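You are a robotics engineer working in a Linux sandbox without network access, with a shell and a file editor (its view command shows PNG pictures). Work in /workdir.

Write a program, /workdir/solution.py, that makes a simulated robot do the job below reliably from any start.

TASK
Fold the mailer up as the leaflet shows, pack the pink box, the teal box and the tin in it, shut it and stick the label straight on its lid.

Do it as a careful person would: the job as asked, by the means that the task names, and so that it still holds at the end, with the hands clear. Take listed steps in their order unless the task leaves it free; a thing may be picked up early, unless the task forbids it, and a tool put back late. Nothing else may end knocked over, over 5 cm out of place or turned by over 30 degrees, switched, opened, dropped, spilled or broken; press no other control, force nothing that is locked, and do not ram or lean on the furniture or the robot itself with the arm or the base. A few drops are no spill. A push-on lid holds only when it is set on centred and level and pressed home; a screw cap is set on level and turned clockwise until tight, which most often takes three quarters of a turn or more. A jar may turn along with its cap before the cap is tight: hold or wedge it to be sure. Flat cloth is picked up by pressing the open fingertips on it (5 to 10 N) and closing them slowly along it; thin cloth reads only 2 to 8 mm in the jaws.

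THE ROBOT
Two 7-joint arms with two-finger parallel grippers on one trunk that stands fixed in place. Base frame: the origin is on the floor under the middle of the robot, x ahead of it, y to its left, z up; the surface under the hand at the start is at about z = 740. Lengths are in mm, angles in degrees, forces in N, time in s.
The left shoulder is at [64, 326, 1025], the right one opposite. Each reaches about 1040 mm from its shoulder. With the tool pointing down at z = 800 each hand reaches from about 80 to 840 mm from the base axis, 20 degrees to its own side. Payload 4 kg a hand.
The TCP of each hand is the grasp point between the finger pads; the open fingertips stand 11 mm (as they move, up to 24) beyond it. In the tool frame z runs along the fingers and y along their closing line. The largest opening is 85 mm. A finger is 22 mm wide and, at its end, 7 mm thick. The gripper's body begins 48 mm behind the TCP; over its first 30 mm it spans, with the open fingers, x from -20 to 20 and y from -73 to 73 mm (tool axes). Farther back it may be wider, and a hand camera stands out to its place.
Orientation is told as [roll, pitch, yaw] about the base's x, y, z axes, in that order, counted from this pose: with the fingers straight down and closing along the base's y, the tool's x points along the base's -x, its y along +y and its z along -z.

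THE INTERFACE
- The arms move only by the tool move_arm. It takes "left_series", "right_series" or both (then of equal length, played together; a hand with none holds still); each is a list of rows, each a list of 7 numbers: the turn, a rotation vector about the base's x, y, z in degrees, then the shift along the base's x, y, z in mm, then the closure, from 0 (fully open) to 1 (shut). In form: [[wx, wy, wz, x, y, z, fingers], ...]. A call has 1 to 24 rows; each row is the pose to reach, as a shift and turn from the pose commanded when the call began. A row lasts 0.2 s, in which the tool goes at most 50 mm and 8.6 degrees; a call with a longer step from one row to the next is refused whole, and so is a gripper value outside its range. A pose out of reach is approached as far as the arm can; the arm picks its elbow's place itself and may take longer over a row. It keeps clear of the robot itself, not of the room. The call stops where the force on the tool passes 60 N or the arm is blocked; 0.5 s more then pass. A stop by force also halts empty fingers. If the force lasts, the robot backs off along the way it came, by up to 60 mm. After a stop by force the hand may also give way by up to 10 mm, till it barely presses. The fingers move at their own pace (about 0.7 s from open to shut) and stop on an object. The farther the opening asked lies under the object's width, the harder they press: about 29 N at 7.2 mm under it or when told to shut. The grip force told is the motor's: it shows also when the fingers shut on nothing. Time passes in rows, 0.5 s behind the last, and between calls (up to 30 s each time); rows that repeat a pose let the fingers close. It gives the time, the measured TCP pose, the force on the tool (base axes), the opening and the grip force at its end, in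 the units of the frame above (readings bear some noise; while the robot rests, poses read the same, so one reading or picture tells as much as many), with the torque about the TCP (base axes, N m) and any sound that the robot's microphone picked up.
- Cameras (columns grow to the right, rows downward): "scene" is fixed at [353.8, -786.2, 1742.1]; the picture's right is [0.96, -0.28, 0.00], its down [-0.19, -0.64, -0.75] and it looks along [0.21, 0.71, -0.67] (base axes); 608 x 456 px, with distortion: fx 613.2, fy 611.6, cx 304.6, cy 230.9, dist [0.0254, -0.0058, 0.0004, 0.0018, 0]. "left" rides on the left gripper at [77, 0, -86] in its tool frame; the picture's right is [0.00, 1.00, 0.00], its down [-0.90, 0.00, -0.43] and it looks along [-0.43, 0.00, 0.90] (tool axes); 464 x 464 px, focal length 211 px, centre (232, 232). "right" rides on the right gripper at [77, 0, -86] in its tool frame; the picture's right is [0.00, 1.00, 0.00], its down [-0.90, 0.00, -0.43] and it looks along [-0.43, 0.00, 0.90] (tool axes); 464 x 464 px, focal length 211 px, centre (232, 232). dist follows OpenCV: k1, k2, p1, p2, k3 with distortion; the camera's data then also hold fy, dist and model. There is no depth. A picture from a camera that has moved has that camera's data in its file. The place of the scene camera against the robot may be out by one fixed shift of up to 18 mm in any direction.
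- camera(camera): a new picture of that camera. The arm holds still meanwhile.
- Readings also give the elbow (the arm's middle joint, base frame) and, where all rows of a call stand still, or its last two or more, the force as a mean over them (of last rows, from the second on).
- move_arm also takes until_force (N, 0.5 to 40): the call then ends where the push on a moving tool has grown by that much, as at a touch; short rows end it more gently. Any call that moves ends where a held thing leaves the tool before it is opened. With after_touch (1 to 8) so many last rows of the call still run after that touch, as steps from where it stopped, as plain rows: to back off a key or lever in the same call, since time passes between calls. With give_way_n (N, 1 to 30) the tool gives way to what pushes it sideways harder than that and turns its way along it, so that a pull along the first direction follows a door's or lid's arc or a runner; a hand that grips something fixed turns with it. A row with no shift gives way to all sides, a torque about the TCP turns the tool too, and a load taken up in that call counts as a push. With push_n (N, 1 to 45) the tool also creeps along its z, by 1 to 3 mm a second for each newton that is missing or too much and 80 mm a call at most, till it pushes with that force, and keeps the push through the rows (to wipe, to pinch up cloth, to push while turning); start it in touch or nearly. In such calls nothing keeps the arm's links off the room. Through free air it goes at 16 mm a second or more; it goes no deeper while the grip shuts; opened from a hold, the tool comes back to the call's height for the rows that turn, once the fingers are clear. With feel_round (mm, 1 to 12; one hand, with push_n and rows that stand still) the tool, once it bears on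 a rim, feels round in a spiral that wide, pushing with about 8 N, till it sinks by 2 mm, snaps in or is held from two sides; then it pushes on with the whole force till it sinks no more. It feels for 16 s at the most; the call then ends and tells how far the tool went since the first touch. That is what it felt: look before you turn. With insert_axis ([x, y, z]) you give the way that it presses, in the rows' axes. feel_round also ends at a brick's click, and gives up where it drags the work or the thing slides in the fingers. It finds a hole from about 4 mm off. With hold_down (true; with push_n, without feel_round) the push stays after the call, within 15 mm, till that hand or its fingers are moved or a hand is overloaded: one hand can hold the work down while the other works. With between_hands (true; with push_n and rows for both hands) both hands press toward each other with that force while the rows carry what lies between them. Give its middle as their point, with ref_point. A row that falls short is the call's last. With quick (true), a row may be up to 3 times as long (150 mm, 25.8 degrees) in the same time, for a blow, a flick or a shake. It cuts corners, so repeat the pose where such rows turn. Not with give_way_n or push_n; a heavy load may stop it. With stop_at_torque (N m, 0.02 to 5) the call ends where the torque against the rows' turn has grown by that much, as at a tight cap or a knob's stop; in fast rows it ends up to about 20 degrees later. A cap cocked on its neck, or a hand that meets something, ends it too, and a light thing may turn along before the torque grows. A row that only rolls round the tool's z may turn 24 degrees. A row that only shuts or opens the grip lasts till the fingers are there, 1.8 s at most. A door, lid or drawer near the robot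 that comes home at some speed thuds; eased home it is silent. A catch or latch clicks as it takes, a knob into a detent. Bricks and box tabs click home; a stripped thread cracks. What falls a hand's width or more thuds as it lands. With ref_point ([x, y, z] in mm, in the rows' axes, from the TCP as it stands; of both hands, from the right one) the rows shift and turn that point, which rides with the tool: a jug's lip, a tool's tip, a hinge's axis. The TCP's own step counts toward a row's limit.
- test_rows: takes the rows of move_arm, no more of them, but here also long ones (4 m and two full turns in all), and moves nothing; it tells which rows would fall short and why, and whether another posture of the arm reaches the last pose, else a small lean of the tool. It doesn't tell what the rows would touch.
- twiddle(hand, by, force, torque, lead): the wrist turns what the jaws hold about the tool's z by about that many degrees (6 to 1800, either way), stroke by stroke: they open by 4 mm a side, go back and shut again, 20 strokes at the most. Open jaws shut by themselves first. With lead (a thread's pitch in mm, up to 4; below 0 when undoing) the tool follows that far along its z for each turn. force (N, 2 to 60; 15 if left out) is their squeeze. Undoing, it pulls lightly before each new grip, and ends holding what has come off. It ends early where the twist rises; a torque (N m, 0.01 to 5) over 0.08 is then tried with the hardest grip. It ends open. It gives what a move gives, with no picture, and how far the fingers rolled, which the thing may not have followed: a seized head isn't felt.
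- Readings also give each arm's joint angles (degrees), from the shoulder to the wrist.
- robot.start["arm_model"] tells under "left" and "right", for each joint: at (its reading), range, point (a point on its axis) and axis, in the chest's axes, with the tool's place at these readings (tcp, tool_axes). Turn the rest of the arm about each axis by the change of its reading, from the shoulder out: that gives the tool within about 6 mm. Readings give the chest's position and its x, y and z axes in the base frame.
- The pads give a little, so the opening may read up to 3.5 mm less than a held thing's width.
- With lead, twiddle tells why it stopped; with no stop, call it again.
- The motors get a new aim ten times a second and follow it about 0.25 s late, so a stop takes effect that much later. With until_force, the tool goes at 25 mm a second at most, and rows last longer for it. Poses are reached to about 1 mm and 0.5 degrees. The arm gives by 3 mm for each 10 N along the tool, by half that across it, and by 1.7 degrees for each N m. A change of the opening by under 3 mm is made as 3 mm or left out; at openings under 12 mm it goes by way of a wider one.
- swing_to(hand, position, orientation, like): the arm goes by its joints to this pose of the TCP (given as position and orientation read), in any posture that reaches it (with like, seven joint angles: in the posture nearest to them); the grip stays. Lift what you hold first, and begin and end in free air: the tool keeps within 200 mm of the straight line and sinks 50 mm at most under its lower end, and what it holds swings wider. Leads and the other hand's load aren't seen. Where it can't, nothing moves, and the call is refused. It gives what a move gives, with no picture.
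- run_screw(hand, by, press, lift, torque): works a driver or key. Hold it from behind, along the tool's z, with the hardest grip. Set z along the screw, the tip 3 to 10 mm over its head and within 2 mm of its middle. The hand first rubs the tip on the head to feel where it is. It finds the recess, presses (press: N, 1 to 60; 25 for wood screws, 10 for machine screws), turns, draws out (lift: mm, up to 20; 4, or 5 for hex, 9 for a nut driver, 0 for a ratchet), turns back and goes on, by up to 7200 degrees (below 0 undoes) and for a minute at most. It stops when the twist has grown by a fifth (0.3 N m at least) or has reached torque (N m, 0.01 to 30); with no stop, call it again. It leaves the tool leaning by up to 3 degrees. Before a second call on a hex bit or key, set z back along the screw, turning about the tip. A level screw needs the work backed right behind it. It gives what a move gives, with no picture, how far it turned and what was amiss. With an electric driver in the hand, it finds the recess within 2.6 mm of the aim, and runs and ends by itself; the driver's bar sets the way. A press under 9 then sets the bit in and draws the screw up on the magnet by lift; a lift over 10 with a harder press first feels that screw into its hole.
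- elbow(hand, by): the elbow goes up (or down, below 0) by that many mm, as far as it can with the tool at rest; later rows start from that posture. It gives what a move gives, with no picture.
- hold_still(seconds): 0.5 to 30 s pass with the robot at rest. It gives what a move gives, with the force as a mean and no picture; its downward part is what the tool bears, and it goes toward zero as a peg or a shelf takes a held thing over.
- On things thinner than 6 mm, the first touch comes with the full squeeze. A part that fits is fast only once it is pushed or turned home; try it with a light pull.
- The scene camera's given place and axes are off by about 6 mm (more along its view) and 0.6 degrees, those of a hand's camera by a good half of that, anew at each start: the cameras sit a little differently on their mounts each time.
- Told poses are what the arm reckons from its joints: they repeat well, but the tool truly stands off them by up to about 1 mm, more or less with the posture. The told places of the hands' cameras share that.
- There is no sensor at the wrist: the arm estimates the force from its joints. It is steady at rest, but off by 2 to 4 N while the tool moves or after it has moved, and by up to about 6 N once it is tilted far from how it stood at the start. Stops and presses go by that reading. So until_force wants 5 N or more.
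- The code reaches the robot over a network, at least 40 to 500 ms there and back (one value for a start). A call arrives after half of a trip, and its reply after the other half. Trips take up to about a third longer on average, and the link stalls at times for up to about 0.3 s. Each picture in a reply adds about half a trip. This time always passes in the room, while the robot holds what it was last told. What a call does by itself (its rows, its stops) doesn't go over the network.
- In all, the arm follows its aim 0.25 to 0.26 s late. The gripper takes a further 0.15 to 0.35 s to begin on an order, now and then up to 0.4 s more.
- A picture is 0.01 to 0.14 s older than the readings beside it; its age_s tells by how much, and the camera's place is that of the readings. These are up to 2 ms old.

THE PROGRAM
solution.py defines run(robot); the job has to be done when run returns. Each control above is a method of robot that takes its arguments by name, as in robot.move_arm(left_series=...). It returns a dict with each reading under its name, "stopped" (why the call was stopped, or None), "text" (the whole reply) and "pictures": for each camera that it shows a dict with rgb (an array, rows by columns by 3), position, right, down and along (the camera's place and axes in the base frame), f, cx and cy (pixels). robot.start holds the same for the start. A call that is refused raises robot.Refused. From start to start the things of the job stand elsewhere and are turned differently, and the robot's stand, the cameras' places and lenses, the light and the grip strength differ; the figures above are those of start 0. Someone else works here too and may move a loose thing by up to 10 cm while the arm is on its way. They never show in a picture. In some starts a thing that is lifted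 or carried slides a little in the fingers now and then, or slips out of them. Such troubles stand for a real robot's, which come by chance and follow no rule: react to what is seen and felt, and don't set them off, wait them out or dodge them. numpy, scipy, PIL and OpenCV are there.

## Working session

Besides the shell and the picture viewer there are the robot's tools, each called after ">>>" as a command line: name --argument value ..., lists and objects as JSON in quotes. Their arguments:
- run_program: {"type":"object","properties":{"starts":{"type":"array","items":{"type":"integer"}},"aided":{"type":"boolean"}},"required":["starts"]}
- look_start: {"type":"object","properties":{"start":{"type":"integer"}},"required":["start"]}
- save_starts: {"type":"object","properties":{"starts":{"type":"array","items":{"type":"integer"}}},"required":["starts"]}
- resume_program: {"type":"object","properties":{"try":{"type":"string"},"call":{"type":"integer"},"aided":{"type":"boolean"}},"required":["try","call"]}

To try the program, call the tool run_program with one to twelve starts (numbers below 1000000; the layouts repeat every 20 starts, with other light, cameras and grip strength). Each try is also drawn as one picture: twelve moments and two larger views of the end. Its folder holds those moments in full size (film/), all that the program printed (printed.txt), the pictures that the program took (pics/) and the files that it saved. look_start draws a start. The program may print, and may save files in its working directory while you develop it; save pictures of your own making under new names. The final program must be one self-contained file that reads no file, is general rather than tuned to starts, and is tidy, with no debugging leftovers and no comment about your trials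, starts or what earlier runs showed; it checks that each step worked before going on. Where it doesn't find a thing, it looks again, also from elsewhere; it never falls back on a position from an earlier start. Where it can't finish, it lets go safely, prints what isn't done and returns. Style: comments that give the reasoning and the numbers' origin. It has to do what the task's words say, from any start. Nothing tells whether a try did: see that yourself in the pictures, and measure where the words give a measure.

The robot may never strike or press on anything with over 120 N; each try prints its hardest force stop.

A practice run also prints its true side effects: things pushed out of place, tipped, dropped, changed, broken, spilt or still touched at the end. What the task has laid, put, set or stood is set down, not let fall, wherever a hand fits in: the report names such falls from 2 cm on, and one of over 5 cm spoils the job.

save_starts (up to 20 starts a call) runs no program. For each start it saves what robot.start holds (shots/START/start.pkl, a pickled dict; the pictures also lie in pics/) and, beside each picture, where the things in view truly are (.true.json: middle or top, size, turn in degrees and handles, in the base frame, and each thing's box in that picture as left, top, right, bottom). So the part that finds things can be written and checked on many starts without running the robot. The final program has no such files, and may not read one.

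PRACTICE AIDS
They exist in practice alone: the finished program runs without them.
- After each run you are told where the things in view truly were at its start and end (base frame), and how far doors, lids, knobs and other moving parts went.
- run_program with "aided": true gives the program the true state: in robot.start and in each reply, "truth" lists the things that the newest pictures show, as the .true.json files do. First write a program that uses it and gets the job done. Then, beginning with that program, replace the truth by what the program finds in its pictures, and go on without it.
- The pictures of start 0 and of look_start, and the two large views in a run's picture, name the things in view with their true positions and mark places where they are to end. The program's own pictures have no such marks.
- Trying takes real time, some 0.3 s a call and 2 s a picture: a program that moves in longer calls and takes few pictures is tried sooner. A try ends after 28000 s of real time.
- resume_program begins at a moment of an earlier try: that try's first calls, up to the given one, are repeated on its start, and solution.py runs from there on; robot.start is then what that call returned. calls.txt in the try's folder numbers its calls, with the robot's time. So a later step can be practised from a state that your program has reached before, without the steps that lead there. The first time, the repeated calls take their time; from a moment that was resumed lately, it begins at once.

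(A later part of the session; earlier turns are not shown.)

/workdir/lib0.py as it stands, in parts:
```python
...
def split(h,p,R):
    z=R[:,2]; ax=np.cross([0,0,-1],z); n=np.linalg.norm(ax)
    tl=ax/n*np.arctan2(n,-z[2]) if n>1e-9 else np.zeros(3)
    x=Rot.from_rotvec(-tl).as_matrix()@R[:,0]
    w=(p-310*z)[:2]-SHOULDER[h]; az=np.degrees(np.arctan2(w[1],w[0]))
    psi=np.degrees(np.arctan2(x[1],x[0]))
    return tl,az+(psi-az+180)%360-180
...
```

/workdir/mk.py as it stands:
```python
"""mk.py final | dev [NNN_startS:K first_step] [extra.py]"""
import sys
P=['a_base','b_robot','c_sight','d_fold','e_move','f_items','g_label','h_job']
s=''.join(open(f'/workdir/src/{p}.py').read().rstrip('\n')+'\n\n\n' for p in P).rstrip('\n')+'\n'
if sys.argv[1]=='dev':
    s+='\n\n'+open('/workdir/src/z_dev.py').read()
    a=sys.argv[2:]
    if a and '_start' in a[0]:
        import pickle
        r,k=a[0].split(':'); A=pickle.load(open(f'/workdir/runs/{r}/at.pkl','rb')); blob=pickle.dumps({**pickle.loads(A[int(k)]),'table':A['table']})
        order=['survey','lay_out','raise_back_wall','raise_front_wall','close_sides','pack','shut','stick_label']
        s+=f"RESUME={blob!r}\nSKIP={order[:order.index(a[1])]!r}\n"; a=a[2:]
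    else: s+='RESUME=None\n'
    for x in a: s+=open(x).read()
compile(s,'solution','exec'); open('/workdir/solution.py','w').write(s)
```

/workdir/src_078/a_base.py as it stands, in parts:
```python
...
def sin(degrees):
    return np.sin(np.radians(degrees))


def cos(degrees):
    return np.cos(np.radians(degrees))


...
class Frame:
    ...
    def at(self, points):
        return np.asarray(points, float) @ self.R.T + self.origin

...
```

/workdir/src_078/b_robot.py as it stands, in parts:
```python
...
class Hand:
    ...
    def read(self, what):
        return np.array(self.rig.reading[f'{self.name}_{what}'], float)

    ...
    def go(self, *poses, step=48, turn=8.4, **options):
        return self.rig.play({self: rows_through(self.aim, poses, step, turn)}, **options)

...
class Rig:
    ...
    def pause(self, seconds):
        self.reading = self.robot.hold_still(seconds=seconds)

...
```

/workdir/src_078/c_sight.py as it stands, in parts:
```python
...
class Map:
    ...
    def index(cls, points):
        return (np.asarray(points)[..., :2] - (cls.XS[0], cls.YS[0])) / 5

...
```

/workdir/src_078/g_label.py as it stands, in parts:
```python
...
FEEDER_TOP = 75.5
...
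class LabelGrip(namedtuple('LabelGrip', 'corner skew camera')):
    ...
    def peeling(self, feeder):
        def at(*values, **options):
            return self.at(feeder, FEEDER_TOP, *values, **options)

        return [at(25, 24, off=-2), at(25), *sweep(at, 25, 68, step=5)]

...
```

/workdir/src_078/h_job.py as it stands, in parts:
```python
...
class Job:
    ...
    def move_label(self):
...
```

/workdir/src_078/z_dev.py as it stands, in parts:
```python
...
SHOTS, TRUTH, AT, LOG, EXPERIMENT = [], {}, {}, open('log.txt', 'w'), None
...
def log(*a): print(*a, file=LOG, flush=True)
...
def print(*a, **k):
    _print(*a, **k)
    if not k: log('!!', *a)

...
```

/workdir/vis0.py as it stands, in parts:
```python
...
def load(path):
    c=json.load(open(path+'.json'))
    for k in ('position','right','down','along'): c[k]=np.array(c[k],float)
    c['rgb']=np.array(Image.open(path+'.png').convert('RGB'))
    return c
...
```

>>> run_program --starts '[112,113,114,115,116,117,118]' --aided true

```text
start 112: the program ran to its end; ended at 922 s after 331 calls; force stops 0; side effects: none; picture: runs/078_start112/film.png
truly, at the start (base frame, mm): mailer middle [585.0, 36.0, 741.0], turned -120.0 degrees; pink box middle [586.0, 280.0, 752.0], turned 144.0 degrees; mailer inside top [588.0, 34.0, 743.0], turned -120.0 degrees; teal box middle [764.0, 126.0, 752.0], turned -19.0 degrees; tin middle [584.0, 374.0, 750.0], turned -92.0 degrees; label middle [476.0, -313.0, 816.0], turned -121.0 degrees; mailer right wall top middle [511.0, -90.0, 741.0], turned to 0.0 degrees (shut 90.0, open 0.0); mailer right outer wall middle [525.0, -66.0, 741.0], turned to -0.0 degrees (shut 90.0, open 0.0); mailer right inner wall middle [497.0, -113.0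, 741.0], turned to 0.0 degrees (shut 90.0, open 0.0); mailer right back ear middle [591.0, -96.0, 741.0], turned to 0.0 degrees (shut 90.0, open 0.0); mailer right front ear middle [466.0, -23.0, 741.0], turned to -0.0 degrees (shut 90.0, open 0.0); mailer right lid wing middle [661.0, -124.0, 741.0], turned to 0.0 degrees (shut 90.0, open 0.0); mailer back wall middle [649.0, -1.0, 741.0], turned to -0.0 degrees (shut 90.0, open 0.0); mailer front wall middle [521.0, 73.0, 741.0], turned to 0.0 degrees (shut 90.0, open 0.0); mailer lid middle [711.0, -38.0, 741.0], turned to -0.0 degrees (shut 90.0, open 0.0); rose gold name plate middle [683.0, 512.0, 760.0], turned -90.0 degrees
truly, at the end (base frame, mm): mailer middle [580.0, 59.0, 741.0], turned -87.0 degrees; mailer inside top [584.0, 59.0, 743.0], turned -87.0 degrees; label middle [585.0, 39.0, 790.0], turned -88.0 degrees; label feeder middle [521.0, -341.0, 777.0], turned -121.0 degrees; mailer left wall top middle [575.0, 149.0, 790.0], turned to 91.5 degrees (shut 90.0, open 0.0); clear hood middle [533.0, 585.0, 768.0], turned -90.0 degrees; mailer left outer wall middle [575.0, 152.0, 766.0], turned to 89.4 degrees (shut 90.0, open 0.0); mailer left inner wall middle [575.0, 145.0, 767.0], turned to 87.6 degrees (shut 90.0, open 0.0); rose gold name plate middle [683.0, 512.0, 760.0], turned -90.0 degrees; white gold name plate middle [683.0, 560.0, 760.0], turned -90.0 degrees; mailer lid middle [580.0, 59.0, 788.0], turned to 91.5 degrees (shut 90.0, open 0.0); mailer front wall middle [530.0, 57.0, 766.0], turned to 89.2 degrees (shut 90.0, open 0.0); slotted strip middle [683.0, 560.0, 747.0], turned -90.0 degrees; mailer tuck flap middle [533.0, 57.0, 765.0], turned to 88.0 degrees (shut 90.0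, open 0.0); mailer right wall top middle [584.0, -31.0, 790.0], turned to 93.5 degrees (shut 90.0, open 0.0); yellow gold name plate middle [683.0, 608.0, 760.0], turned -90.0 degrees
truly, parts that move: mailer right wall top turns from 90 (shut) to 0 (open) degrees: 0 at the start, 0 to 98.5 on the way, 93.5 at the end; mailer right outer wall turns from 90 (shut) to 0 (open) degrees: -0 at the start, -0 to 90.5 on the way, 89.4 at the end; mailer right inner wall turns from 90 (shut) to 0 (open) degrees: 0 at the start, 0 to 109 on the way, 85.7 at the end; mailer right back ear turns from 90 (shut) to 0 (open) degrees: 0 at the start, -76 to 146.6 on the way, 89.4 at the end; mailer right front ear turns from 90 (shut) to 0 (open) degrees: -0 at the start, -75.7 to 152.4 on the way, 89.4 at the end; mailer right lid wing turns from 90 (shut) to 0 (open) degrees: 0 at the start, 0 to 172 on the way, 96.6 at the end; mailer back wall turns from 90 (shut) to 0 (open) degrees: -0 at the start, -0 to 161.8 on the way, 91.3 at the end; mailer front wall turns from 90 (shut) to 0 (open) degrees: 0 at the start, 0 to 159.9 on the way, 89.2 at the end
The mailer is folded, packed, shut and labelled.

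start 113: the program ran to its end; ended at 939 s after 352 calls; force stops 0; side effects: none; picture: runs/078_start113/film.png
truly, at the start (base frame, mm): mailer middle [636.0, -76.0, 741.0], turned -111.0 degrees; pink box middle [657.0, 170.0, 752.0], turned -7.0 degrees; mailer inside top [640.0, -78.0, 743.0], turned -111.0 degrees; teal box middle [722.0, 283.0, 752.0], turned -92.0 degrees; tin middle [548.0, 275.0, 750.0], turned 72.0 degrees; label middle [580.0, -386.0, 816.0], turned -95.0 degrees; mailer left front ear middle [608.0, 53.0, 741.0], turned to -0.0 degrees (shut 90.0, open 0.0); mailer right inner wall middle [575.0, -238.0, 741.0], turned to 0.0 degrees (shut 90.0, open 0.0); mailer right front ear middle [529.0, -154.0, 741.0], turned to -0.0 degrees (shut 90.0, open 0.0); mailer right wall top middle [584.0, -213.0, 741.0], turned to 0.0 degrees (shut 90.0, open 0.0); mailer right outer wall middle [594.0, -187.0, 741.0], turned to -0.0 degrees (shut 90.0, open 0.0); label feeder middle [633.0, -391.0, 777.0], turned -95.0 degrees; mailer left inner wall middle [698.0, 85.0, 741.0], turned to 0.0 degrees (shut 90.0, open 0.0); mailer left wall top middle [688.0, 60.0, 741.0], turned to 0.0 degrees (shut 90.0, open 0.0); mailer right back ear middle [664.0, -206.0, 741.0], turned to 0.0 degrees (shut 90.0, open 0.0); mailer left outer wall middle [678.0, 34.0, 741.0], turned to -0.0 degrees (shut 90.0, open 0.0)
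truly, at the end (base frame, mm): mailer middle [580.0, 30.0, 741.0], turned -88.0 degrees; mailer inside top [584.0, 30.0, 743.0], turned -88.0 degrees; label middle [583.0, 12.0, 790.0], turned -87.0 degrees; label feeder middle [632.0, -391.0, 777.0], turned -95.0 degrees; clear hood middle [583.0, 535.0, 768.0], turned -90.0 degrees; mailer left wall top middle [577.0, 120.0, 790.0], turned to 93.0 degrees (shut 90.0, open 0.0); mailer left outer wall middle [577.0, 123.0, 766.0], turned to 89.4 degrees (shut 90.0, open 0.0); mailer left inner wall middle [577.0, 116.0, 766.0], turned to 86.2 degrees (shut 90.0, open 0.0); rose gold name plate middle [733.0, 462.0, 760.0], turned -90.0 degrees; mailer right wall top middle [584.0, -60.0, 790.0], turned to 93.8 degrees (shut 90.0, open 0.0); white gold name plate middle [733.0, 510.0, 760.0], turned -90.0 degrees; mailer right outer wall middle [584.0, -64.0, 766.0], turned to 89.4 degrees (shut 90.0, open 0.0); slotted strip middle [733.0, 510.0, 747.0], turned -90.0 degrees; mailer right inner wall middle [583.0, -57.0, 766.0], turned to 85.4 degrees (shut 90.0, open 0.0); mailer right lid wing middle [584.0, -50.0, 771.0], turned to 96.8 degrees (shut 90.0, open 0.0); mailer lid middle [581.0, 30.0, 788.0], turned to 91.5 degrees (shut 90.0, open 0.0)
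truly, parts that move: mailer left front ear turns from 90 (shut) to 0 (open) degrees: -0 at the start, -76.1 to 148 on the way, 89.4 at the end; mailer right inner wall turns from 90 (shut) to 0 (open) degrees: 0 at the start, 0 to 108.7 on the way, 85.4 at the end; mailer right front ear turns from 90 (shut) to 0 (open) degrees: -0 at the start, -75.9 to 149.3 on the way, 89.4 at the end; mailer right wall top turns from 90 (shut) to 0 (open) degrees: 0 at the start, 0 to 98.4 on the way, 93.8 at the end; mailer right outer wall turns from 90 (shut) to 0 (open) degrees: -0 at the start, -0 to 90.5 on the way, 89.4 at the end; mailer left inner wall turns from 90 (shut) to 0 (open) degrees: 0 at the start, 0 to 108.9 on the way, 86.2 at the end; mailer left wall top turns from 90 (shut) to 0 (open) degrees: 0 at the start, -0.6 to 98.1 on the way, 93 at the end; mailer right back ear turns from 90 (shut) to 0 (open) degrees: 0 at the start, -76 to 145.3 on the way, 90 at the end
While trying to move the pink box aside: the left hand missed the pink box (its jaws read 0.0 mm)
The mailer is folded, packed, shut and labelled.

start 114: the program ran to its end; ended at 1123 s after 419 calls; force stops 0; side effects: none; picture: runs/078_start114/film.png
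truly, at the start (base frame, mm): mailer middle [584.0, -49.0, 741.0], turned -100.0 degrees; pink box middle [716.0, 134.0, 752.0], turned -50.0 degrees; mailer inside top [588.0, -50.0, 743.0], turned -100.0 degrees; teal box middle [654.0, 346.0, 752.0], turned 8.0 degrees; tin middle [869.0, 175.0, 750.0], turned 27.0 degrees; label middle [603.0, -409.0, 816.0], turned -75.0 degrees; mailer right front ear middle [492.0, -146.0, 741.0], turned to -0.0 degrees (shut 90.0, open 0.0); mailer left front ear middle [532.0, 73.0, 741.0], turned to -0.0 degrees (shut 90.0, open 0.0); mailer left inner wall middle [614.0, 121.0, 741.0], turned to 0.0 degrees (shut 90.0, open 0.0); mailer left wall top middle [610.0, 94.0, 741.0], turned to 0.0 degrees (shut 90.0, open 0.0); mailer right outer wall middle [563.0, -165.0, 741.0], turned to -0.0 degrees (shut 90.0, open 0.0); mailer right wall top middle [558.0, -193.0, 741.0], turned to 0.0 degrees (shut 90.0, open 0.0); mailer front wall middle [511.0, -36.0, 741.0], turned to 0.0 degrees (shut 90.0, open 0.0); mailer right inner wall middle [553.0, -219.0, 741.0], turned to 0.0 degrees (shut 90.0, open 0.0); mailer left outer wall middle [605.0, 67.0, 741.0], turned to -0.0 degrees (shut 90.0, open 0.0); mailer right back ear middle [635.0, -172.0, 741.0], turned to 0.0 degrees (shut 90.0, open 0.0)
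truly, at the end (base frame, mm): mailer middle [580.0, 41.0, 741.0], turned -87.0 degrees; mailer inside top [584.0, 41.0, 743.0], turned -87.0 degrees; label middle [582.0, 23.0, 790.0], turned -88.0 degrees; label feeder middle [653.0, -395.0, 777.0], turned -75.0 degrees; mailer left wall top middle [575.0, 131.0, 790.0], turned to 91.5 degrees (shut 90.0, open 0.0); clear hood middle [633.0, 535.0, 768.0], turned -90.0 degrees; mailer left outer wall middle [575.0, 134.0, 766.0], turned to 89.4 degrees (shut 90.0, open 0.0); mailer left inner wall middle [575.0, 127.0, 767.0], turned to 87.6 degrees (shut 90.0, open 0.0); mailer right wall top middle [584.0, -49.0, 791.0], turned to 90.2 degrees (shut 90.0, open 0.0); mailer lid middle [580.0, 41.0, 788.0], turned to 91.5 degrees (shut 90.0, open 0.0); mailer right outer wall middle [585.0, -52.0, 766.0], turned to 89.4 degrees (shut 90.0, open 0.0); mailer front wall middle [530.0, 38.0, 766.0], turned to 89.3 degrees (shut 90.0, open 0.0); mailer tuck flap middle [533.0, 38.0, 765.0], turned to 88.0 degrees (shut 90.0, open 0.0); mailer right inner wall middle [584.0, -45.0, 767.0], turned to 88.9 degrees (shut 90.0, open 0.0); rose gold name plate middle [783.0, 462.0, 760.0], turned -90.0 degrees; white gold name plate middle [783.0, 510.0, 760.0], turned -90.0 degrees
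truly, parts that move: mailer right front ear turns from 90 (shut) to 0 (open) degrees: -0 at the start, -74.3 to 151.7 on the way, 89.4 at the end; mailer left front ear turns from 90 (shut) to 0 (open) degrees: -0 at the start, -74.5 to 143.1 on the way, 89.4 at the end; mailer left inner wall turns from 90 (shut) to 0 (open) degrees: 0 at the start, -0.1 to 109.3 on the way, 87.6 at the end; mailer left wall top turns from 90 (shut) to 0 (open) degrees: 0 at the start, -0.6 to 97.5 on the way, 91.5 at the end; mailer right outer wall turns from 90 (shut) to 0 (open) degrees: -0 at the start, -0 to 90.5 on the way, 89.4 at the end; mailer right wall top turns from 90 (shut) to 0 (open) degrees: 0 at the start, 0 to 98.5 on the way, 90.2 at the end; mailer front wall turns from 90 (shut) to 0 (open) degrees: 0 at the start, -1.3 to 159.4 on the way, 89.3 at the end; mailer right inner wall turns from 90 (shut) to 0 (open) degrees: 0 at the start, 0 to 109.4 on the way, 88.9 at the end
While trying to move the pink box aside: stopped in row 5 (left hand): the held thing left the tool; the commanded pose is now the measured one
While trying to move the label: the label is not in the fingers
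The mailer is folded, packed, shut and labelled.

start 115: the program ran to its end; ended at 981 s after 368 calls; force stops 1, the hardest at 60 N; side effects: none; picture: runs/078_start115/film.png
truly, at the start (base frame, mm): mailer middle [579.0, -150.0, 741.0], turned -108.0 degrees; pink box middle [760.0, 70.0, 752.0], turned -58.0 degrees; mailer inside top [583.0, -152.0, 743.0], turned -108.0 degrees; teal box middle [834.0, 167.0, 752.0], turned 173.0 degrees; tin middle [669.0, 129.0, 750.0], turned 115.0 degrees; label middle [773.0, -397.0, 816.0], turned -120.0 degrees; mailer right front ear middle [475.0, -233.0, 741.0], turned to -0.0 degrees (shut 90.0, open 0.0); mailer right inner wall middle [525.0, -315.0, 741.0], turned to 0.0 degrees (shut 90.0, open 0.0); mailer right wall top middle [533.0, -289.0, 741.0], turned to 0.0 degrees (shut 90.0, open 0.0); mailer right outer wall middle [542.0, -262.0, 741.0], turned to -0.0 degrees (shut 90.0, open 0.0); mailer left front ear middle [545.0, -22.0, 741.0], turned to -0.0 degrees (shut 90.0, open 0.0); mailer left inner wall middle [633.0, 14.0, 741.0], turned to 0.0 degrees (shut 90.0, open 0.0); mailer left wall top middle [625.0, -12.0, 741.0], turned to 0.0 degrees (shut 90.0, open 0.0); mailer right back ear middle [613.0, -279.0, 741.0], turned to 0.0 degrees (shut 90.0, open 0.0); mailer left outer wall middle [616.0, -38.0, 741.0], turned to -0.0 degrees (shut 90.0, open 0.0); mailer front wall middle [509.0, -127.0, 741.0], turned to 0.0 degrees (shut 90.0, open 0.0)
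truly, at the end (base frame, mm): mailer middle [574.0, -24.0, 741.0], turned -90.0 degrees; mailer inside top [578.0, -24.0, 743.0], turned -90.0 degrees; label middle [576.0, -42.0, 790.0], turned -90.0 degrees; clear hood middle [583.0, 485.0, 768.0], turned -90.0 degrees; mailer right wall top middle [574.0, -115.0, 790.0], turned to 91.9 degrees (shut 90.0, open 0.0); mailer right outer wall middle [574.0, -118.0, 766.0], turned to 89.4 degrees (shut 90.0, open 0.0); mailer right inner wall middle [574.0, -111.0, 767.0], turned to 87.3 degrees (shut 90.0, open 0.0); mailer right lid wing middle [575.0, -104.0, 771.0], turned to 96.5 degrees (shut 90.0, open 0.0); mailer left wall top middle [574.0, 66.0, 790.0], turned to 93.3 degrees (shut 90.0, open 0.0); mailer left outer wall middle [574.0, 69.0, 766.0], turned to 89.4 degrees (shut 90.0, open 0.0); mailer left inner wall middle [574.0, 62.0, 766.0], turned to 85.8 degrees (shut 90.0, open 0.0); mailer lid middle [575.0, -24.0, 788.0], turned to 91.5 degrees (shut 90.0, open 0.0); mailer front wall middle [524.0, -24.0, 766.0], turned to 89.2 degrees (shut 90.0, open 0.0); mailer tuck flap middle [527.0, -25.0, 765.0], turned to 88.0 degrees (shut 90.0, open 0.0); label feeder middle [818.0, -424.0, 777.0], turned -120.0 degrees
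truly, parts that move: mailer right front ear turns from 90 (shut) to 0 (open) degrees: -0 at the start, -76 to 150 on the way, 89.4 at the end; mailer right inner wall turns from 90 (shut) to 0 (open) degrees: 0 at the start, 0 to 109.3 on the way, 87.3 at the end; mailer right wall top turns from 90 (shut) to 0 (open) degrees: 0 at the start, 0 to 98.4 on the way, 91.9 at the end; mailer right outer wall turns from 90 (shut) to 0 (open) degrees: -0 at the start, -0 to 90.5 on the way, 89.4 at the end; mailer left front ear turns from 90 (shut) to 0 (open) degrees: -0 at the start, -76.2 to 148 on the way, 89.4 at the end; mailer left inner wall turns from 90 (shut) to 0 (open) degrees: 0 at the start, 0 to 110 on the way, 85.8 at the end; mailer left wall top turns from 90 (shut) to 0 (open) degrees: 0 at the start, -0.7 to 98.1 on the way, 93.3 at the end; mailer right back ear turns from 90 (shut) to 0 (open) degrees: 0 at the start, -76.9 to 143.7 on the way, 89.4 at the end
While trying to crease the front wall: stopped in row 19 (left hand): the force on the tool passed its limit at 60 N (the readings are from after the stop); the commanded pose is now the measured one
The mailer is folded, packed, shut and labelled.

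start 116: the program ran to its end; ended at 896 s after 337 calls; force stops 0; side effects: none; picture: runs/078_start116/film.png
truly, at the start (base frame, mm): mailer middle [603.0, -157.0, 741.0], turned -113.0 degrees; pink box middle [615.0, 128.0, 752.0], turned 86.0 degrees; mailer inside top [607.0, -159.0, 743.0], turned -113.0 degrees; teal box middle [767.0, 229.0, 752.0], turned 98.0 degrees; tin middle [566.0, 347.0, 750.0], turned 155.0 degrees; label middle [709.0, -400.0, 816.0], turned -114.0 degrees; mailer right front ear middle [493.0, -231.0, 741.0], turned to -0.0 degrees (shut 90.0, open 0.0); mailer right wall top middle [546.0, -292.0, 741.0], turned to 0.0 degrees (shut 90.0, open 0.0); mailer right inner wall middle [536.0, -317.0, 741.0], turned to 0.0 degrees (shut 90.0, open 0.0); mailer right outer wall middle [557.0, -266.0, 741.0], turned to -0.0 degrees (shut 90.0, open 0.0); mailer right back ear middle [626.0, -288.0, 741.0], turned to 0.0 degrees (shut 90.0, open 0.0); mailer front wall middle [535.0, -129.0, 741.0], turned to 0.0 degrees (shut 90.0, open 0.0); mailer back wall middle [671.0, -186.0, 741.0], turned to -0.0 degrees (shut 90.0, open 0.0); mailer right lid wing middle [700.0, -306.0, 741.0], turned to 0.0 degrees (shut 90.0, open 0.0); mailer left front ear middle [579.0, -27.0, 741.0], turned to -0.0 degrees (shut 90.0, open 0.0); mailer lid middle [738.0, -214.0, 741.0], turned to -0.0 degrees (shut 90.0, open 0.0)
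truly, at the end (base frame, mm): mailer middle [581.0, -1.0, 741.0], turned -85.0 degrees; mailer inside top [585.0, -1.0, 743.0], turned -85.0 degrees; label middle [588.0, -20.0, 790.0], turned -84.0 degrees; clear hood middle [583.0, 535.0, 768.0], turned -90.0 degrees; mailer left wall top middle [573.0, 89.0, 790.0], turned to 93.5 degrees (shut 90.0, open 0.0); mailer right wall top middle [590.0, -91.0, 790.0], turned to 92.9 degrees (shut 90.0, open 0.0); mailer left outer wall middle [573.0, 92.0, 766.0], turned to 89.4 degrees (shut 90.0, open 0.0); label feeder middle [757.0, -422.0, 777.0], turned -114.0 degrees; mailer right outer wall middle [590.0, -94.0, 766.0], turned to 89.4 degrees (shut 90.0, open 0.0); mailer left inner wall middle [574.0, 85.0, 766.0], turned to 85.6 degrees (shut 90.0, open 0.0); mailer right inner wall middle [589.0, -87.0, 766.0], turned to 86.3 degrees (shut 90.0, open 0.0); mailer right lid wing middle [589.0, -80.0, 771.0], turned to 97.7 degrees (shut 90.0, open 0.0)
truly, parts that move: mailer right front ear turns from 90 (shut) to 0 (open) degrees: -0 at the start, -76 to 150 on the way, 89.4 at the end; mailer right wall top turns from 90 (shut) to 0 (open) degrees: 0 at the start, 0 to 98.3 on the way, 92.9 at the end; mailer right inner wall turns from 90 (shut) to 0 (open) degrees: 0 at the start, 0 to 109 on the way, 86.3 at the end; mailer right outer wall turns from 90 (shut) to 0 (open) degrees: -0 at the start, -0 to 90.5 on the way, 89.4 at the end; mailer right back ear turns from 90 (shut) to 0 (open) degrees: 0 at the start, -77.4 to 144.5 on the way, 89.4 at the end; mailer front wall turns from 90 (shut) to 0 (open) degrees: 0 at the start, 0 to 160 on the way, 89.2 at the end; mailer back wall turns from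 90 (shut) to 0 (open) degrees: -0 at the start, -0 to 162.2 on the way, 91.3 at the end; mailer right lid wing turns from 90 (shut) to 0 (open) degrees: 0 at the start, -0.6 to 172 on the way, 97.7 at the end
While trying to pack the tin: stopped in row 6 (left hand): the held thing left the tool; the commanded pose is now the measured one
The mailer is folded, packed, shut and labelled.

start 117: the program ran to its end; ended at 949 s after 352 calls; force stops 0; side effects: none; picture: runs/078_start117/film.png
truly, at the start (base frame, mm): mailer middle [581.0, -15.0, 741.0], turned -123.0 degrees; pink box middle [765.0, 114.0, 752.0], turned -80.0 degrees; mailer inside top [585.0, -17.0, 743.0], turned -123.0 degrees; teal box middle [520.0, 228.0, 752.0], turned -139.0 degrees; tin middle [724.0, 270.0, 750.0], turned 19.0 degrees; label middle [579.0, -416.0, 816.0], turned -95.0 degrees; mailer right inner wall middle [488.0, -160.0, 741.0], turned to 0.0 degrees (shut 90.0, open 0.0); mailer right wall top middle [503.0, -138.0, 741.0], turned to 0.0 degrees (shut 90.0, open 0.0); mailer right outer wall middle [518.0, -114.0, 741.0], turned to -0.0 degrees (shut 90.0, open 0.0); mailer right back ear middle [582.0, -147.0, 741.0], turned to 0.0 degrees (shut 90.0, open 0.0); mailer right front ear middle [460.0, -69.0, 741.0], turned to -0.0 degrees (shut 90.0, open 0.0); mailer right lid wing middle [652.0, -178.0, 741.0], turned to 0.0 degrees (shut 90.0, open 0.0); mailer back wall middle [644.0, -55.0, 741.0], turned to -0.0 degrees (shut 90.0, open 0.0); label feeder middle [632.0, -420.0, 777.0], turned -95.0 degrees; mailer lid middle [705.0, -94.0, 741.0], turned to -0.0 degrees (shut 90.0, open 0.0); mailer front wall middle [519.0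, 25.0, 741.0], turned to 0.0 degrees (shut 90.0, open 0.0)
truly, at the end (base frame, mm): mailer middle [579.0, 28.0, 741.0], turned -87.0 degrees; mailer inside top [583.0, 28.0, 743.0], turned -87.0 degrees; label middle [582.0, 10.0, 790.0], turned -87.0 degrees; label feeder middle [632.0, -420.0, 777.0], turned -95.0 degrees; clear hood middle [583.0, 535.0, 768.0], turned -90.0 degrees; mailer left wall top middle [574.0, 118.0, 790.0], turned to 93.7 degrees (shut 90.0, open 0.0); mailer left outer wall middle [574.0, 121.0, 766.0], turned to 89.4 degrees (shut 90.0, open 0.0); mailer left inner wall middle [574.0, 114.0, 766.0], turned to 85.5 degrees (shut 90.0, open 0.0); rose gold name plate middle [733.0, 462.0, 760.0], turned -90.0 degrees; mailer right wall top middle [583.0, -62.0, 790.0], turned to 92.1 degrees (shut 90.0, open 0.0); white gold name plate middle [733.0, 510.0, 760.0], turned -90.0 degrees; mailer right outer wall middle [583.0, -65.0, 766.0], turned to 89.4 degrees (shut 90.0, open 0.0); slotted strip middle [733.0, 510.0, 747.0], turned -90.0 degrees; mailer right inner wall middle [583.0, -58.0, 767.0], turned to 87.0 degrees (shut 90.0, open 0.0); mailer right lid wing middle [583.0, -52.0, 771.0], turned to 97.2 degrees (shut 90.0, open 0.0); mailer lid middle [579.0, 28.0, 788.0], turned to 91.5 degrees (shut 90.0, open 0.0)
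truly, parts that move: mailer right inner wall turns from 90 (shut) to 0 (open) degrees: 0 at the start, 0 to 109.3 on the way, 87 at the end; mailer right wall top turns from 90 (shut) to 0 (open) degrees: 0 at the start, 0 to 98.4 on the way, 92.1 at the end; mailer right outer wall turns from 90 (shut) to 0 (open) degrees: -0 at the start, -0 to 90.5 on the way, 89.4 at the end; mailer right back ear turns from 90 (shut) to 0 (open) degrees: 0 at the start, -76.7 to 144.9 on the way, 90 at the end; mailer right front ear turns from 90 (shut) to 0 (open) degrees: -0 at the start, -77.1 to 149 on the way, 89.4 at the end; mailer right lid wing turns from 90 (shut) to 0 (open) degrees: 0 at the start, -0.3 to 172 on the way, 97.2 at the end; mailer back wall turns from 90 (shut) to 0 (open) degrees: -0 at the start, -0 to 162 on the way, 91.3 at the end; mailer lid turns from 90 (shut) to 0 (open) degrees: -0 at the start, -1.4 to 91.5 on the way, 91.5 at the end
While trying to move the teal box aside: a finger met something beside the teal box
The mailer is folded, packed, shut and labelled.

start 118: the program ran to its end; ended at 1011 s after 334 calls; force stops 0; side effects: none; picture: runs/078_start118/film.png
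truly, at the start (base frame, mm): mailer middle [630.0, -2.0, 741.0], turned -86.0 degrees; pink box middle [584.0, 373.0, 752.0], turned -131.0 degrees; mailer inside top [634.0, -2.0, 743.0], turned -86.0 degrees; teal box middle [775.0, 326.0, 752.0], turned -16.0 degrees; tin middle [676.0, 306.0, 750.0], turned -158.0 degrees; label middle [673.0, -331.0, 816.0], turned -74.0 degrees; mailer left inner wall middle [618.0, 170.0, 741.0], turned to 0.0 degrees (shut 90.0, open 0.0); mailer right front ear middle [565.0, -118.0, 741.0], turned to -0.0 degrees (shut 90.0, open 0.0); mailer left wall top middle [620.0, 143.0, 741.0], turned to 0.0 degrees (shut 90.0, open 0.0); mailer left front ear middle [550.0, 104.0, 741.0], turned to -0.0 degrees (shut 90.0, open 0.0); mailer front wall middle [556.0, -7.0, 741.0], turned to 0.0 degrees (shut 90.0, open 0.0); mailer left outer wall middle [622.0, 115.0, 741.0], turned to -0.0 degrees (shut 90.0, open 0.0); mailer right outer wall middle [638.0, -120.0, 741.0], turned to -0.0 degrees (shut 90.0, open 0.0); mailer right wall top middle [640.0, -148.0, 741.0], turned to 0.0 degrees (shut 90.0, open 0.0); mailer right inner wall middle [642.0, -175.0, 741.0], turned to 0.0 degrees (shut 90.0, open 0.0); clear hood middle [633.0, 635.0, 768.0], turned -90.0 degrees
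truly, at the end (base frame, mm): mailer middle [585.0, 41.0, 741.0], turned -87.0 degrees; mailer inside top [589.0, 41.0, 743.0], turned -87.0 degrees; label middle [588.0, 24.0, 790.0], turned -87.0 degrees; mailer left wall top middle [581.0, 131.0, 790.0], turned to 92.0 degrees (shut 90.0, open 0.0); label feeder middle [724.0, -316.0, 777.0], turned -73.0 degrees; mailer left outer wall middle [581.0, 135.0, 766.0], turned to 89.4 degrees (shut 90.0, open 0.0); mailer right wall top middle [589.0, -49.0, 791.0], turned to 89.5 degrees (shut 90.0, open 0.0); clear hood middle [633.0, 635.0, 768.0], turned -90.0 degrees; mailer lid middle [586.0, 41.0, 788.0], turned to 91.5 degrees (shut 90.0, open 0.0); mailer front wall middle [535.0, 39.0, 766.0], turned to 89.3 degrees (shut 90.0, open 0.0); mailer tuck flap middle [538.0, 39.0, 765.0], turned to 88.0 degrees (shut 90.0, open 0.0); mailer right outer wall middle [590.0, -52.0, 766.0], turned to 89.4 degrees (shut 90.0, open 0.0); mailer right inner wall middle [589.0, -45.0, 767.0], turned to 89.6 degrees (shut 90.0, open 0.0); mailer back wall middle [634.0, 44.0, 766.0], turned to 91.3 degrees (shut 90.0, open 0.0)
truly, parts that move: mailer left inner wall turns from 90 (shut) to 0 (open) degrees: 0 at the start, -0.1 to 108.7 on the way, 87.1 at the end; mailer right front ear turns from 90 (shut) to 0 (open) degrees: -0 at the start, -75.2 to 148.1 on the way, 89.4 at the end; mailer left wall top turns from 90 (shut) to 0 (open) degrees: 0 at the start, -0.6 to 96.2 on the way, 92 at the end; mailer left front ear turns from 90 (shut) to 0 (open) degrees: -0 at the start, -75.3 to 147.3 on the way, 89.4 at the end; mailer front wall turns from 90 (shut) to 0 (open) degrees: 0 at the start, -1.2 to 159.7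 on the way, 89.3 at the end; mailer left outer wall turns from 90 (shut) to 0 (open) degrees: -0 at the start, -1.1 to 90.5 on the way, 89.4 at the end; mailer right outer wall turns from 90 (shut) to 0 (open) degrees: -0 at the start, -0 to 90.5 on the way, 89.4 at the end; mailer right wall top turns from 90 (shut) to 0 (open) degrees: 0 at the start, 0 to 98.3 on the way, 89.5 at the end
The mailer is folded, packed, shut and labelled.
```

```bash
cd /workdir; sed -n '/== raise_front_wall/,/== close_side/p' runs/078_start115/log.txt | cut -c1-170; echo; sed -n '/== stick_label/,$p' runs/078_start114/log.txt | cut -c1-150 | head -14; echo; grep -B4 -A6 "finger met" runs/078_start117/log.txt | cut -c1-150; grep -h "on lid" runs/078*/log.txt | grep -o "float64([-0-9.]*" | tr '\n' ' '
```

```text
== raise_front_wall () #92 t=235
  goal [565. -20.]
   swing right #94
  ear left (-1, -1, 1) 4 of 4
drag the mailer #95
   swing left #99
   grip the ear 2.7
  look #108 t=284 q=0.86 568,-21,-88 err 0.1,1.1,-0.5  lfe=46(46)
bend the front wall up #108
   grip the ear 2.7
  look #119 t=312 q=0.91 568,-21,-89 err -0.1,1.2,0.3  fw=66(72?) lfe=11(13)
crease the front wall #119
   stop #123 stopped in row 19 (left hand): the force on the tool passed its limit at 60 N (the readings are from after the stop); the commanded pose is now the measured 
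!! While trying to crease the front wall: stopped in row 19 (left hand): the force on the tool passed its limit at 60 N (the readings are from after the stop); the comman
  look #132 t=339 q=0.83 616,-10,-75 err -0.3,0.7,0.0  fw=65(65?) lfe=3(13) rfe=0(0)
crease the front wall #132
   swing left #134
  look #145 t=379 q=0.85 617,-10,-74 err 0.6,0.2,0.2  fw=96(94?) lfe=-40(-40) rfe=-45(-42)
== close_side (-1,) #145 t=379

== stick_label () #298 t=770
move the label #298
  label #300 603,-409,-75 err -0.9,1.5,0.1
  label grip right LabelGrip(corner=1, skew=0, camera=1)
   stop #331 stopped in row 1 (right hand): the held thing left the tool; the commanded pose is now the measured one []
!! While trying to move the label: the label is not in the fingers
   swing right #348
  look #352 t=919 q=0.95 577,40,-87 err -0.8,1.4,-0.3 
  on lid None None
move the label #352
  label #354 602,-409,-75 err -0.7,1.4,-0.0
  label grip right LabelGrip(corner=1, skew=0, camera=1)
   in hand [ 0.1 -3.1  0. ] -2.1 0.85 ('true', array([-0.,  2., 76.]), 2)
   swing right #406

  pink box #29 784,341,-80 err 0.6,-0.1,0.6
move the teal box aside #30
  teal box #32 520,228,-139 err 0.9,0.4,0.2
   stop #34 stopped in row 1 (left hand): the force on the tool changed by as much as was asked; the commanded pose now lies on the row's line, as far
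!! While trying to move the teal box aside: a finger met something beside the teal box
  teal box #38 487,271,-138 err 0.0,0.8,0.8
move the teal box aside #39
  teal box #41 487,271,-138 err 0.1,0.2,0.1
   grip the teal box 41.1
   grip the teal box 41.1
  teal box #48 505,365,-138 err -0.2,0.7,0.4
float64(-1.6 float64(-1.4 float64(0.2 float64(0.4 float64(-2.0 float64(-1.2 float64(-0.2 float64(-0.2 float64(0.7 float64(0.4 float64(-0.1 float64(-0.1 float64(0.4 float64(0.6 
```

```bash
cd /workdir && cat > t23.py <<'E'
import pickle,glob,re,numpy as np
for r in sorted(glob.glob('runs/07[458]*')):
    J=pickle.load(open(r+'/joints.pkl','rb')); L=open(r+'/log.txt').read()
    g=re.findall(r'LabelGrip\((.*)\)',L)[0].replace('corner=','').replace('skew=','').replace('camera=','')
    out='';last=None
    for n,name,tag,j,p,kw in J:
        if tag!='move the label': continue
        rs=kw.get('right_series')
        f=-p[1][2][2]
        if name=='hold_still': out+='.'; last=f
        elif rs and len(rs)==1 and np.linalg.norm(rs[0][3:6])<3 and rs[0][6]>0.99: out+=f' {f:.0f}'
        elif rs and 'until_force' in kw: out+=' |'
    print(r[-3:],g,out)
E
python3 t23.py
```

```text
100 -1, 15, 1  3 6..... 10..... 11..... 12. 2 3 3 2 |
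101 -1, 30, -1  2 5..... 7..... 10..... 13..... -0 1 0 -1 |
102 1, 0, 1  6 9.. -1 -0 -0 -0 -1 -1 -1 |
108 1, 0, 1  4 9.. 9.. 9.. 8. 9. 8.. 8. 2 2 | 4 9. 3 3 2 2 2 2 3 |
110 -1, 15, 1  -1 2 4..... 5... -0 -1 -0 -1 -1 |
119 1, 0, 1  -1 -1 -0 -0 -1 -1 -1 -0 -0 |
103 -1, 30, 1  2 3... 6..... 8..... 9..... 11..... 1 0 1 |
104 -1, 15, 1  4 8. -1 -0 -0 -0 0 0 0 |
105 -1, 30, 1  1 3..... 5..... 7. 1 1 2 1 1 |
106 -1, 15, 1  0 3..... 8.. -1 2 2 1 2 1 |
107 -1, 15, 1  -0 1 5..... 6..... 8... -1 -1 -1 -1 |
109 -1, 15, 1  0 2 4..... 6..... 9..... 9..... 11. -0 1 |
111 1, 0, 1  4 6 8... 2 2 2 2 1 2 |
112 -1, 15, 1  -0 4. -1 -0 -1 -1 -1 -1 -0 |
113 -1, 30, -1  2 5..... 7..... -1 -0 -0 -1 -0 -0 |
114 1, 0, 1  0 3 7... 7.... 6.. 8..... 8.... 2 1 1 | -1 2. 5..... 6..... 3. 1 3..... 2..... 2 |
115 -1, 15, 1  -0 2..... 5..... 7..... 8. -0 0 0 0 |
116 -1, 15, 1  3 6. -0 -1 -0 0 -0 0 0 |
117 -1, 30, -1  2 4..... 7..... 9. -0 1 1 2 1 |
118 -1, 30, 1  4 7..... 9..... 11..... 13. 2 3 3 4 |
```

```bash
cd /workdir && cat x_peel2.py | cut -c1-200; for r in $(grep -l "peel\|pulled" runs/*/log.txt | tail -3); do echo $r; grep -i "peel\|pulled" $r | head -12 | cut -c1-180; done; sed -i "s#runs/07\[458\]\*#runs/06[05]*#" t23.py; python3 t23.py 2>/dev/null | cut -c1-110
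```

```text
def EXPERIMENT(job):
    spy=job.rig.robot; rig=job.rig
    rig.together(lambda side: [job.hands[side].aim.above(330)])
    for hand in job.hands.values(): hand.swing(hand.station(upright(0)), HOME)
    spy.camera(camera='scene'); t=TRUTH['label']; f0=np.array(TRUTH['label feeder']['centre'])
    feeder=Frame.on_table(*t['centre'][:2],t['yaw']); place=Frame.on_table(570,20,-87)
    side,c,s=1,1,30; hand=job.hands[side]
    job.park(*BOTH)
    grip=max((LabelGrip(c,s,cam) for cam in (1,-1)),key=lambda g:hand.best_room(g.peeling(feeder)+g.laying(place),190))
    hand.reach(grip.peeling(feeder) + grip.laying(place), 190, back=40)
    around, shut, *bend, free, up = grip.peeling(feeder)
    hand.go(around, step=8); o=[]
    def note(k):
        t=TRUTH['label']; f=TRUTH['label feeder']; F=hand.read('contact_force')@feeder.R
        o.append(f"{k}:{F[0]:.0f},{F[1]:.0f},{F[2]:.0f}/t{t['tilt']}"+(f"!{np.linalg.norm(f['centre']-f0):.0f}" if np.linalg.norm(f['centre']-f0)>1 else ''))
        if t['tilt']>3: log(' '.join(o)); raise SystemExit
    hand.go(*[shut]*5); note('shut')
    hand.go(*bend); note('b'); base=bend[-1]
    for name,d,ps in TRIALS:
        o.append('\n'+name)
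        for p in ps:
            if p=='w': rig.pause(8)
            else: hand.go(base._replace(p=base.p+feeder.R@unit(d)*p),step=1.5)
            note(p)
        hand.go(base)
    log(' '.join(o))
TRIALS=[('68',(0,-cos(68),sin(68)),(2,4,'w')),('90',(0,0,1),(2,4,'w')),('120',(0,.5,.87),(2,4,5,'w')),('in',(-.6,0,.8),(2,4,5,'w')),('out',(.6,0,.8),(2,4,5,'w')),('90',(0,0,1),(4,5,6,7,8,9,10,12))]
```

```bash
cd /workdir && cat > t24.py <<'E'
import pickle,glob,re,numpy as np
for r in sorted(glob.glob('runs/07[4-8]*')):
    J=pickle.load(open(r+'/joints.pkl','rb')); L=open(r+'/log.txt').read()
    g=re.findall(r'LabelGrip\((.*)\)',L)[0].replace('corner=','').replace('skew=','').replace('camera=','')
    m=re.findall(r'  label #\d+ (\S+) err (\S+)',L[L.index('== stick_label'):])[0]; yaw=np.radians(float(m[0].split(',')[2])); e=np.array(m[1].split(','),float)
    R=np.array([[np.cos(yaw),-np.sin(yaw),0],[np.sin(yaw),np.cos(yaw),0],[0,0,1]])
    F=[];hold=0;pre=[]
    for n,name,tag,j,p,kw in J:
        if tag!='move the label': continue
        rs=kw.get('right_series')
        if rs and 'until_force' in kw: break
        if name=='hold_still': hold+=4
        elif rs and len(rs)==1 and np.linalg.norm(rs[0][3:6])<3 and rs[0][6]>0.99: F.append(np.array(p[1][2])@R)
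        elif not F: pre.append((np.array(p[1][2])@R,p[1][3]))
    k=int(np.argmin([f[2] for f in F]))
    print(r[5:8],r[-3:],g.ljust(11),'err',(np.r_[e[:2],0]@R)[:2].round(1),'hold',hold,'shut',pre[-2][0].round(),'bent',pre[-1][0].round(),pre[-1][1],'max',k,F[k].round(),'free',F[-1].round())
E
python3 t24.py
```

```text
074 100 -1, 15, 1   err [0.1 0. ] hold 64 shut [ 0. -3. -4.] bent [ 2. -1. -0.] 0.4 max 4 [  0.   3. -12.] free [ 1. -1. -2.]
074 101 -1, 30, -1  err [-0.8  0.4] hold 80 shut [-4. -1. -1.] bent [-2.  0.  0.] 0.3 max 4 [ -0.   6. -13.] free [-3.  2.  1.]
074 102 1, 0, 1     err [0.  0.2] hold 8 shut [-1. -2.  3.] bent [ 1. -2. -3.] 0.3 max 1 [ 1.  0. -9.] free [-0. -0.  1.]
074 108 1, 0, 1     err [0.2 0.8] hold 44 shut [ 2. -1. -2.] bent [ 1. -3. -3.] 0.4 max 2 [-1.  0. -9.] free [ 0. -1. -2.]
074 110 -1, 15, 1   err [-1.2 -1.2] hold 32 shut [ 1. -2.  1.] bent [0. 1. 2.] 0.4 max 3 [-0.  8. -5.] free [2. 0. 1.]
074 119 1, 0, 1     err [-1.9 -0.5] hold 0 shut [-1. -2. -0.] bent [-1. -3.  3.] 0.4 max 2 [-1.  1.  0.] free [-1.  1.  0.]
075 103 -1, 30, 1   err [-0.3 -1.1] hold 92 shut [ 1. -1.  1.] bent [ 0. -3.  2.] 0.5 max 5 [  2.   5. -11.] free [ 0. -0. -1.]
075 104 -1, 15, 1   err [-1.   0.9] hold 4 shut [ 3. -1. -1.] bent [ 2. -5. -1.] 0.4 max 1 [ 0. -2. -8.] free [ 1. -0. -0.]
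075 105 -1, 30, 1   err [-0.7 -0.9] hold 44 shut [-3.  1. -3.] bent [0. 1. 3.] 0.3 max 3 [-1.  7. -7.] free [-3. -0. -1.]
075 106 -1, 15, 1   err [0.5 1.1] hold 28 shut [-1. -5.  3.] bent [-1. -3.  2.] 0.4 max 2 [-1.  2. -8.] free [-1. -1. -1.]
075 107 -1, 15, 1   err [-0.5 -0.1] hold 52 shut [-1. -2.  1.] bent [-2. -2.  3.] 0.4 max 4 [-2.  6. -8.] free [-0.  0.  1.]
075 109 -1, 15, 1   err [ 0.  -1.3] hold 84 shut [-0.  1.  4.] bent [ 2. -0.  1.] 0.4 max 6 [  1.   8. -11.] free [ 1.  1. -1.]
075 111 1, 0, 1     err [ 0.9 -1.1] hold 12 shut [-1. -2. -1.] bent [ 1. -1. -1.] 0.5 max 2 [ 3.  3. -8.] free [-0. -1. -2.]
076 103 -1, 30, 1   err [ 0.1 -1.1] hold 72 shut [-0.  1.  0.] bent [-2. -1.  2.] 0.5 max 5 [ -0.   7. -11.] free [-1. -1. -1.]
077 111 1, 0, 1     err [ 1.1 -1.2] hold 52 shut [ 1. -2. -1.] bent [-0. -3.  0.] 0.5 max 3 [ 1.  4. -9.] free [-2. -0. -1.]
078 112 -1, 15, 1   err [0.2 0. ] hold 4 shut [-4.  1. -1.] bent [-2.  1.  1.] 0.4 max 1 [-5.  4. -4.] free [-2.  1.  0.]
078 113 -1, 30, -1  err [-0.7 -0.2] hold 40 shut [-1.  1.  1.] bent [-3.  1. -1.] 0.3 max 2 [-3.  4. -7.] free [-0. -0.  0.]
078 114 1, 0, 1     err [-1.7 -0.5] hold 72 shut [-0.  3. -3.] bent [2. 0. 0.] 0.3 max 5 [ 0.  5. -8.] free [ 1.  3. -1.]
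078 115 -1, 15, 1   err [-1.6 -0.7] hold 64 shut [-1. -3.  2.] bent [ 0. -1.  3.] 0.3 max 4 [-3.  6. -8.] free [-1.  0. -0.]
078 116 -1, 15, 1   err [-0.2  0.1] hold 4 shut [ 1. -1.  1.] bent [-1. -3. -0.] 0.4 max 1 [-3.  1. -6.] free [ 0.  0. -0.]
078 117 -1, 30, -1  err [-0.7 -0.1] hold 44 shut [ 3. -1. -0.] bent [-0. -1.  2.] 0.4 max 3 [-1.  6. -9.] free [ 0.  0. -1.]
078 118 -1, 30, 1   err [-0.4 -0.3] hold 64 shut [-1. -3. -2.] bent [-1. -3. -1.] 0.3 max 4 [  0.   5. -13.] free [-1. -1. -4.]
```

```bash
cd /workdir && cat > x_peel3.py <<'E'

def EXPERIMENT(job):
    global peel_label
    def peel(hand, grip, feeder):
        around, shut, *bend = grip.peeling(feeder)
        hand.go(around, step=8); hand.go(*[shut] * 5); hand.go(*bend)
        def F(): return (hand.read('contact_force') @ feeder.R).round(1)
        log('bent', F())
        for up, ahead in STEPS:
            hand.go(grip.at(feeder, FEEDER_TOP + up, 68, ahead=ahead)); a = F(); hand.rig.pause(4); log(up, ahead, a, F(), TRUTH['label'].get('tilt'))
        raise SystemExit
    peel_label = peel
    job.move_label()
STEPS = [(1.5, 0), (3, 0), (4.5, 0), (4.5, 1), (4.5, 2), (4.5, 3), (4.5, 4), (6, 4), (7.5, 4), (9, 4)]
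E
python3 mk.py dev 075_start103:290 stick_label x_peel3.py
```

```text
(no output)
```

>>> resume_program --try "075_start103" --call 290 --aided true

```text
start 103: the program ran to its end; ended at 875 s after 29 calls; force stops 0; side effects: rp label is still touched; picture: runs/079_start103/film.png
truly, at the start (base frame, mm): mailer middle [622.0, -17.0, 741.0], turned -62.0 degrees; pink box middle [637.0, 343.0, 752.0], turned -137.0 degrees; mailer inside top [625.0, -16.0, 743.0], turned -62.0 degrees; teal box middle [595.0, 221.0, 752.0], turned 83.0 degrees; tin middle [772.0, 206.0, 750.0], turned -139.0 degrees; label middle [684.0, -298.0, 816.0], turned -76.0 degrees; mailer left inner wall middle [539.0, 135.0, 741.0], turned to 0.0 degrees (shut 90.0, open 0.0); mailer left wall top middle [552.0, 111.0, 741.0], turned to -0.0 degrees (shut 90.0, open 0.0); clear hood middle [633.0, 585.0, 768.0], turned -90.0 degrees; mailer left back ear middle [633.0, 115.0, 741.0], turned to 0.0 degrees (shut 90.0, open 0.0); mailer left outer wall middle [566.0, 86.0, 741.0], turned to -0.0 degrees (shut 90.0, open 0.0); mailer front wall middle [557.0, -52.0, 741.0], turned to 0.0 degrees (shut 90.0, open 0.0); mailer right front ear middle [610.0, -150.0, 741.0], turned to -0.0 degrees (shut 90.0, open 0.0); mailer left lid wing middle [704.0, 140.0, 741.0], turned to 0.0 degrees (shut 90.0, open 0.0); rose gold name plate middle [783.0, 512.0, 760.0], turned -90.0 degrees; mailer left front ear middle [505.0, 46.0, 741.0], turned to -0.0 degrees (shut 90.0, open 0.0)
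truly, at the end (base frame, mm): label middle [691.0, -298.0, 829.0], turned -75.0 degrees; label feeder middle [735.0, -285.0, 777.0], turned -75.0 degrees; mailer right wall top middle [588.0, -15.0, 790.0], turned to 91.6 degrees (shut 90.0, open 0.0); mailer right outer wall middle [588.0, -18.0, 766.0], turned to 89.4 degrees (shut 90.0, open 0.0); mailer right inner wall middle [587.0, -11.0, 767.0], turned to 87.6 degrees (shut 90.0, open 0.0); mailer left wall top middle [580.0, 165.0, 790.0], turned to 91.3 degrees (shut 90.0, open 0.0); mailer left outer wall middle [580.0, 169.0, 766.0], turned to 89.4 degrees (shut 90.0, open 0.0); mailer lid middle [584.0, 75.0, 788.0], turned to 91.4 degrees (shut 90.0, open 0.0); mailer back wall middle [633.0, 77.0, 766.0], turned to 91.1 degrees (shut 90.0, open 0.0); mailer left lid wing middle [581.0, 155.0, 771.0], turned to 97.1 degrees (shut 90.0, open 0.0); mailer tuck flap middle [537.0, 73.0, 765.0], turned to 88.0 degrees (shut 90.0, open 0.0); mailer front wall middle [534.0, 73.0, 766.0], turned to 89.4 degrees (shut 90.0, open 0.0); clear hood middle [633.0, 585.0, 768.0], turned -90.0 degrees; rose gold name plate middle [783.0, 512.0, 760.0], turned -90.0 degrees; leaflet middle [1003.0, 29.0, 873.0], turned -72.0 degrees
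truly, parts that move: mailer left inner wall turns from 90 (shut) to 0 (open) degrees: 0 at the start, 0 to 87.9 on the way, 87.9 at the end; mailer left wall top turns from 90 (shut) to 0 (open) degrees: -0 at the start, -0 to 91.3 on the way, 91.3 at the end; mailer left back ear turns from 90 (shut) to 0 (open) degrees: 0 at the start, 0 to 0 on the way, 0 at the end; mailer left outer wall turns from 90 (shut) to 0 (open) degrees: -0 at the start, -0 to 89.4 on the way, 89.4 at the end; mailer front wall turns from 90 (shut) to 0 (open) degrees: 0 at the start, 0 to 89.4 on the way, 89.4 at the end; mailer right front ear turns from 90 (shut) to 0 (open) degrees: -0 at the start, -0 to -0 on the way, -0 at the end; mailer left lid wing turns from 90 (shut) to 0 (open) degrees: 0 at the start, 0 to 97.1 on the way, 97.1 at the end; mailer left front ear turns from 90 (shut) to 0 (open) degrees: -0 at the start, -0 to -0 on the way, -0 at the end
```

```bash
cd /workdir && cat runs/079*/log.txt | cut -c1-140
```

```text
  label #2 684,-298,-76 err -1.0,-0.5,0.5
  label grip right LabelGrip(corner=-1, skew=30, camera=1)
   swing right #5
bent [-0.8  0.7  0.6]
1.5 0 [-1.1  1.2 -1.1] [-1.2  1.1 -1. ] 0
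3 0 [-1.2  1.9 -2.6] [-1.2  1.6 -2.4] 0
4.5 0 [-0.8  3.1 -5.3] [-0.8  2.9 -5.3] 0
4.5 1 [-1.2  0.4 -6.2] [ 0.9 -1.   0.9] 12
4.5 2 [-0.2 -1.   0.5] [-0.1 -0.9  0.5] 12
4.5 3 [ 0.3 -0.8  0.9] [ 0.3 -0.8  0.9] 12
4.5 4 [ 0.8 -0.8 -0.1] [ 0.8 -0.7 -0.2] 12
6 4 [ 1.5  0.4 -0.8] [ 1.5  0.5 -0.9] 13
7.5 4 [ 2.1  0.8 -1.5] [ 2.4  0.7 -1.6] 16
9 4 [ 2.6  1.5 -1.9] [ 2.6  1.6 -2.1] 17
end 29 874.8
```

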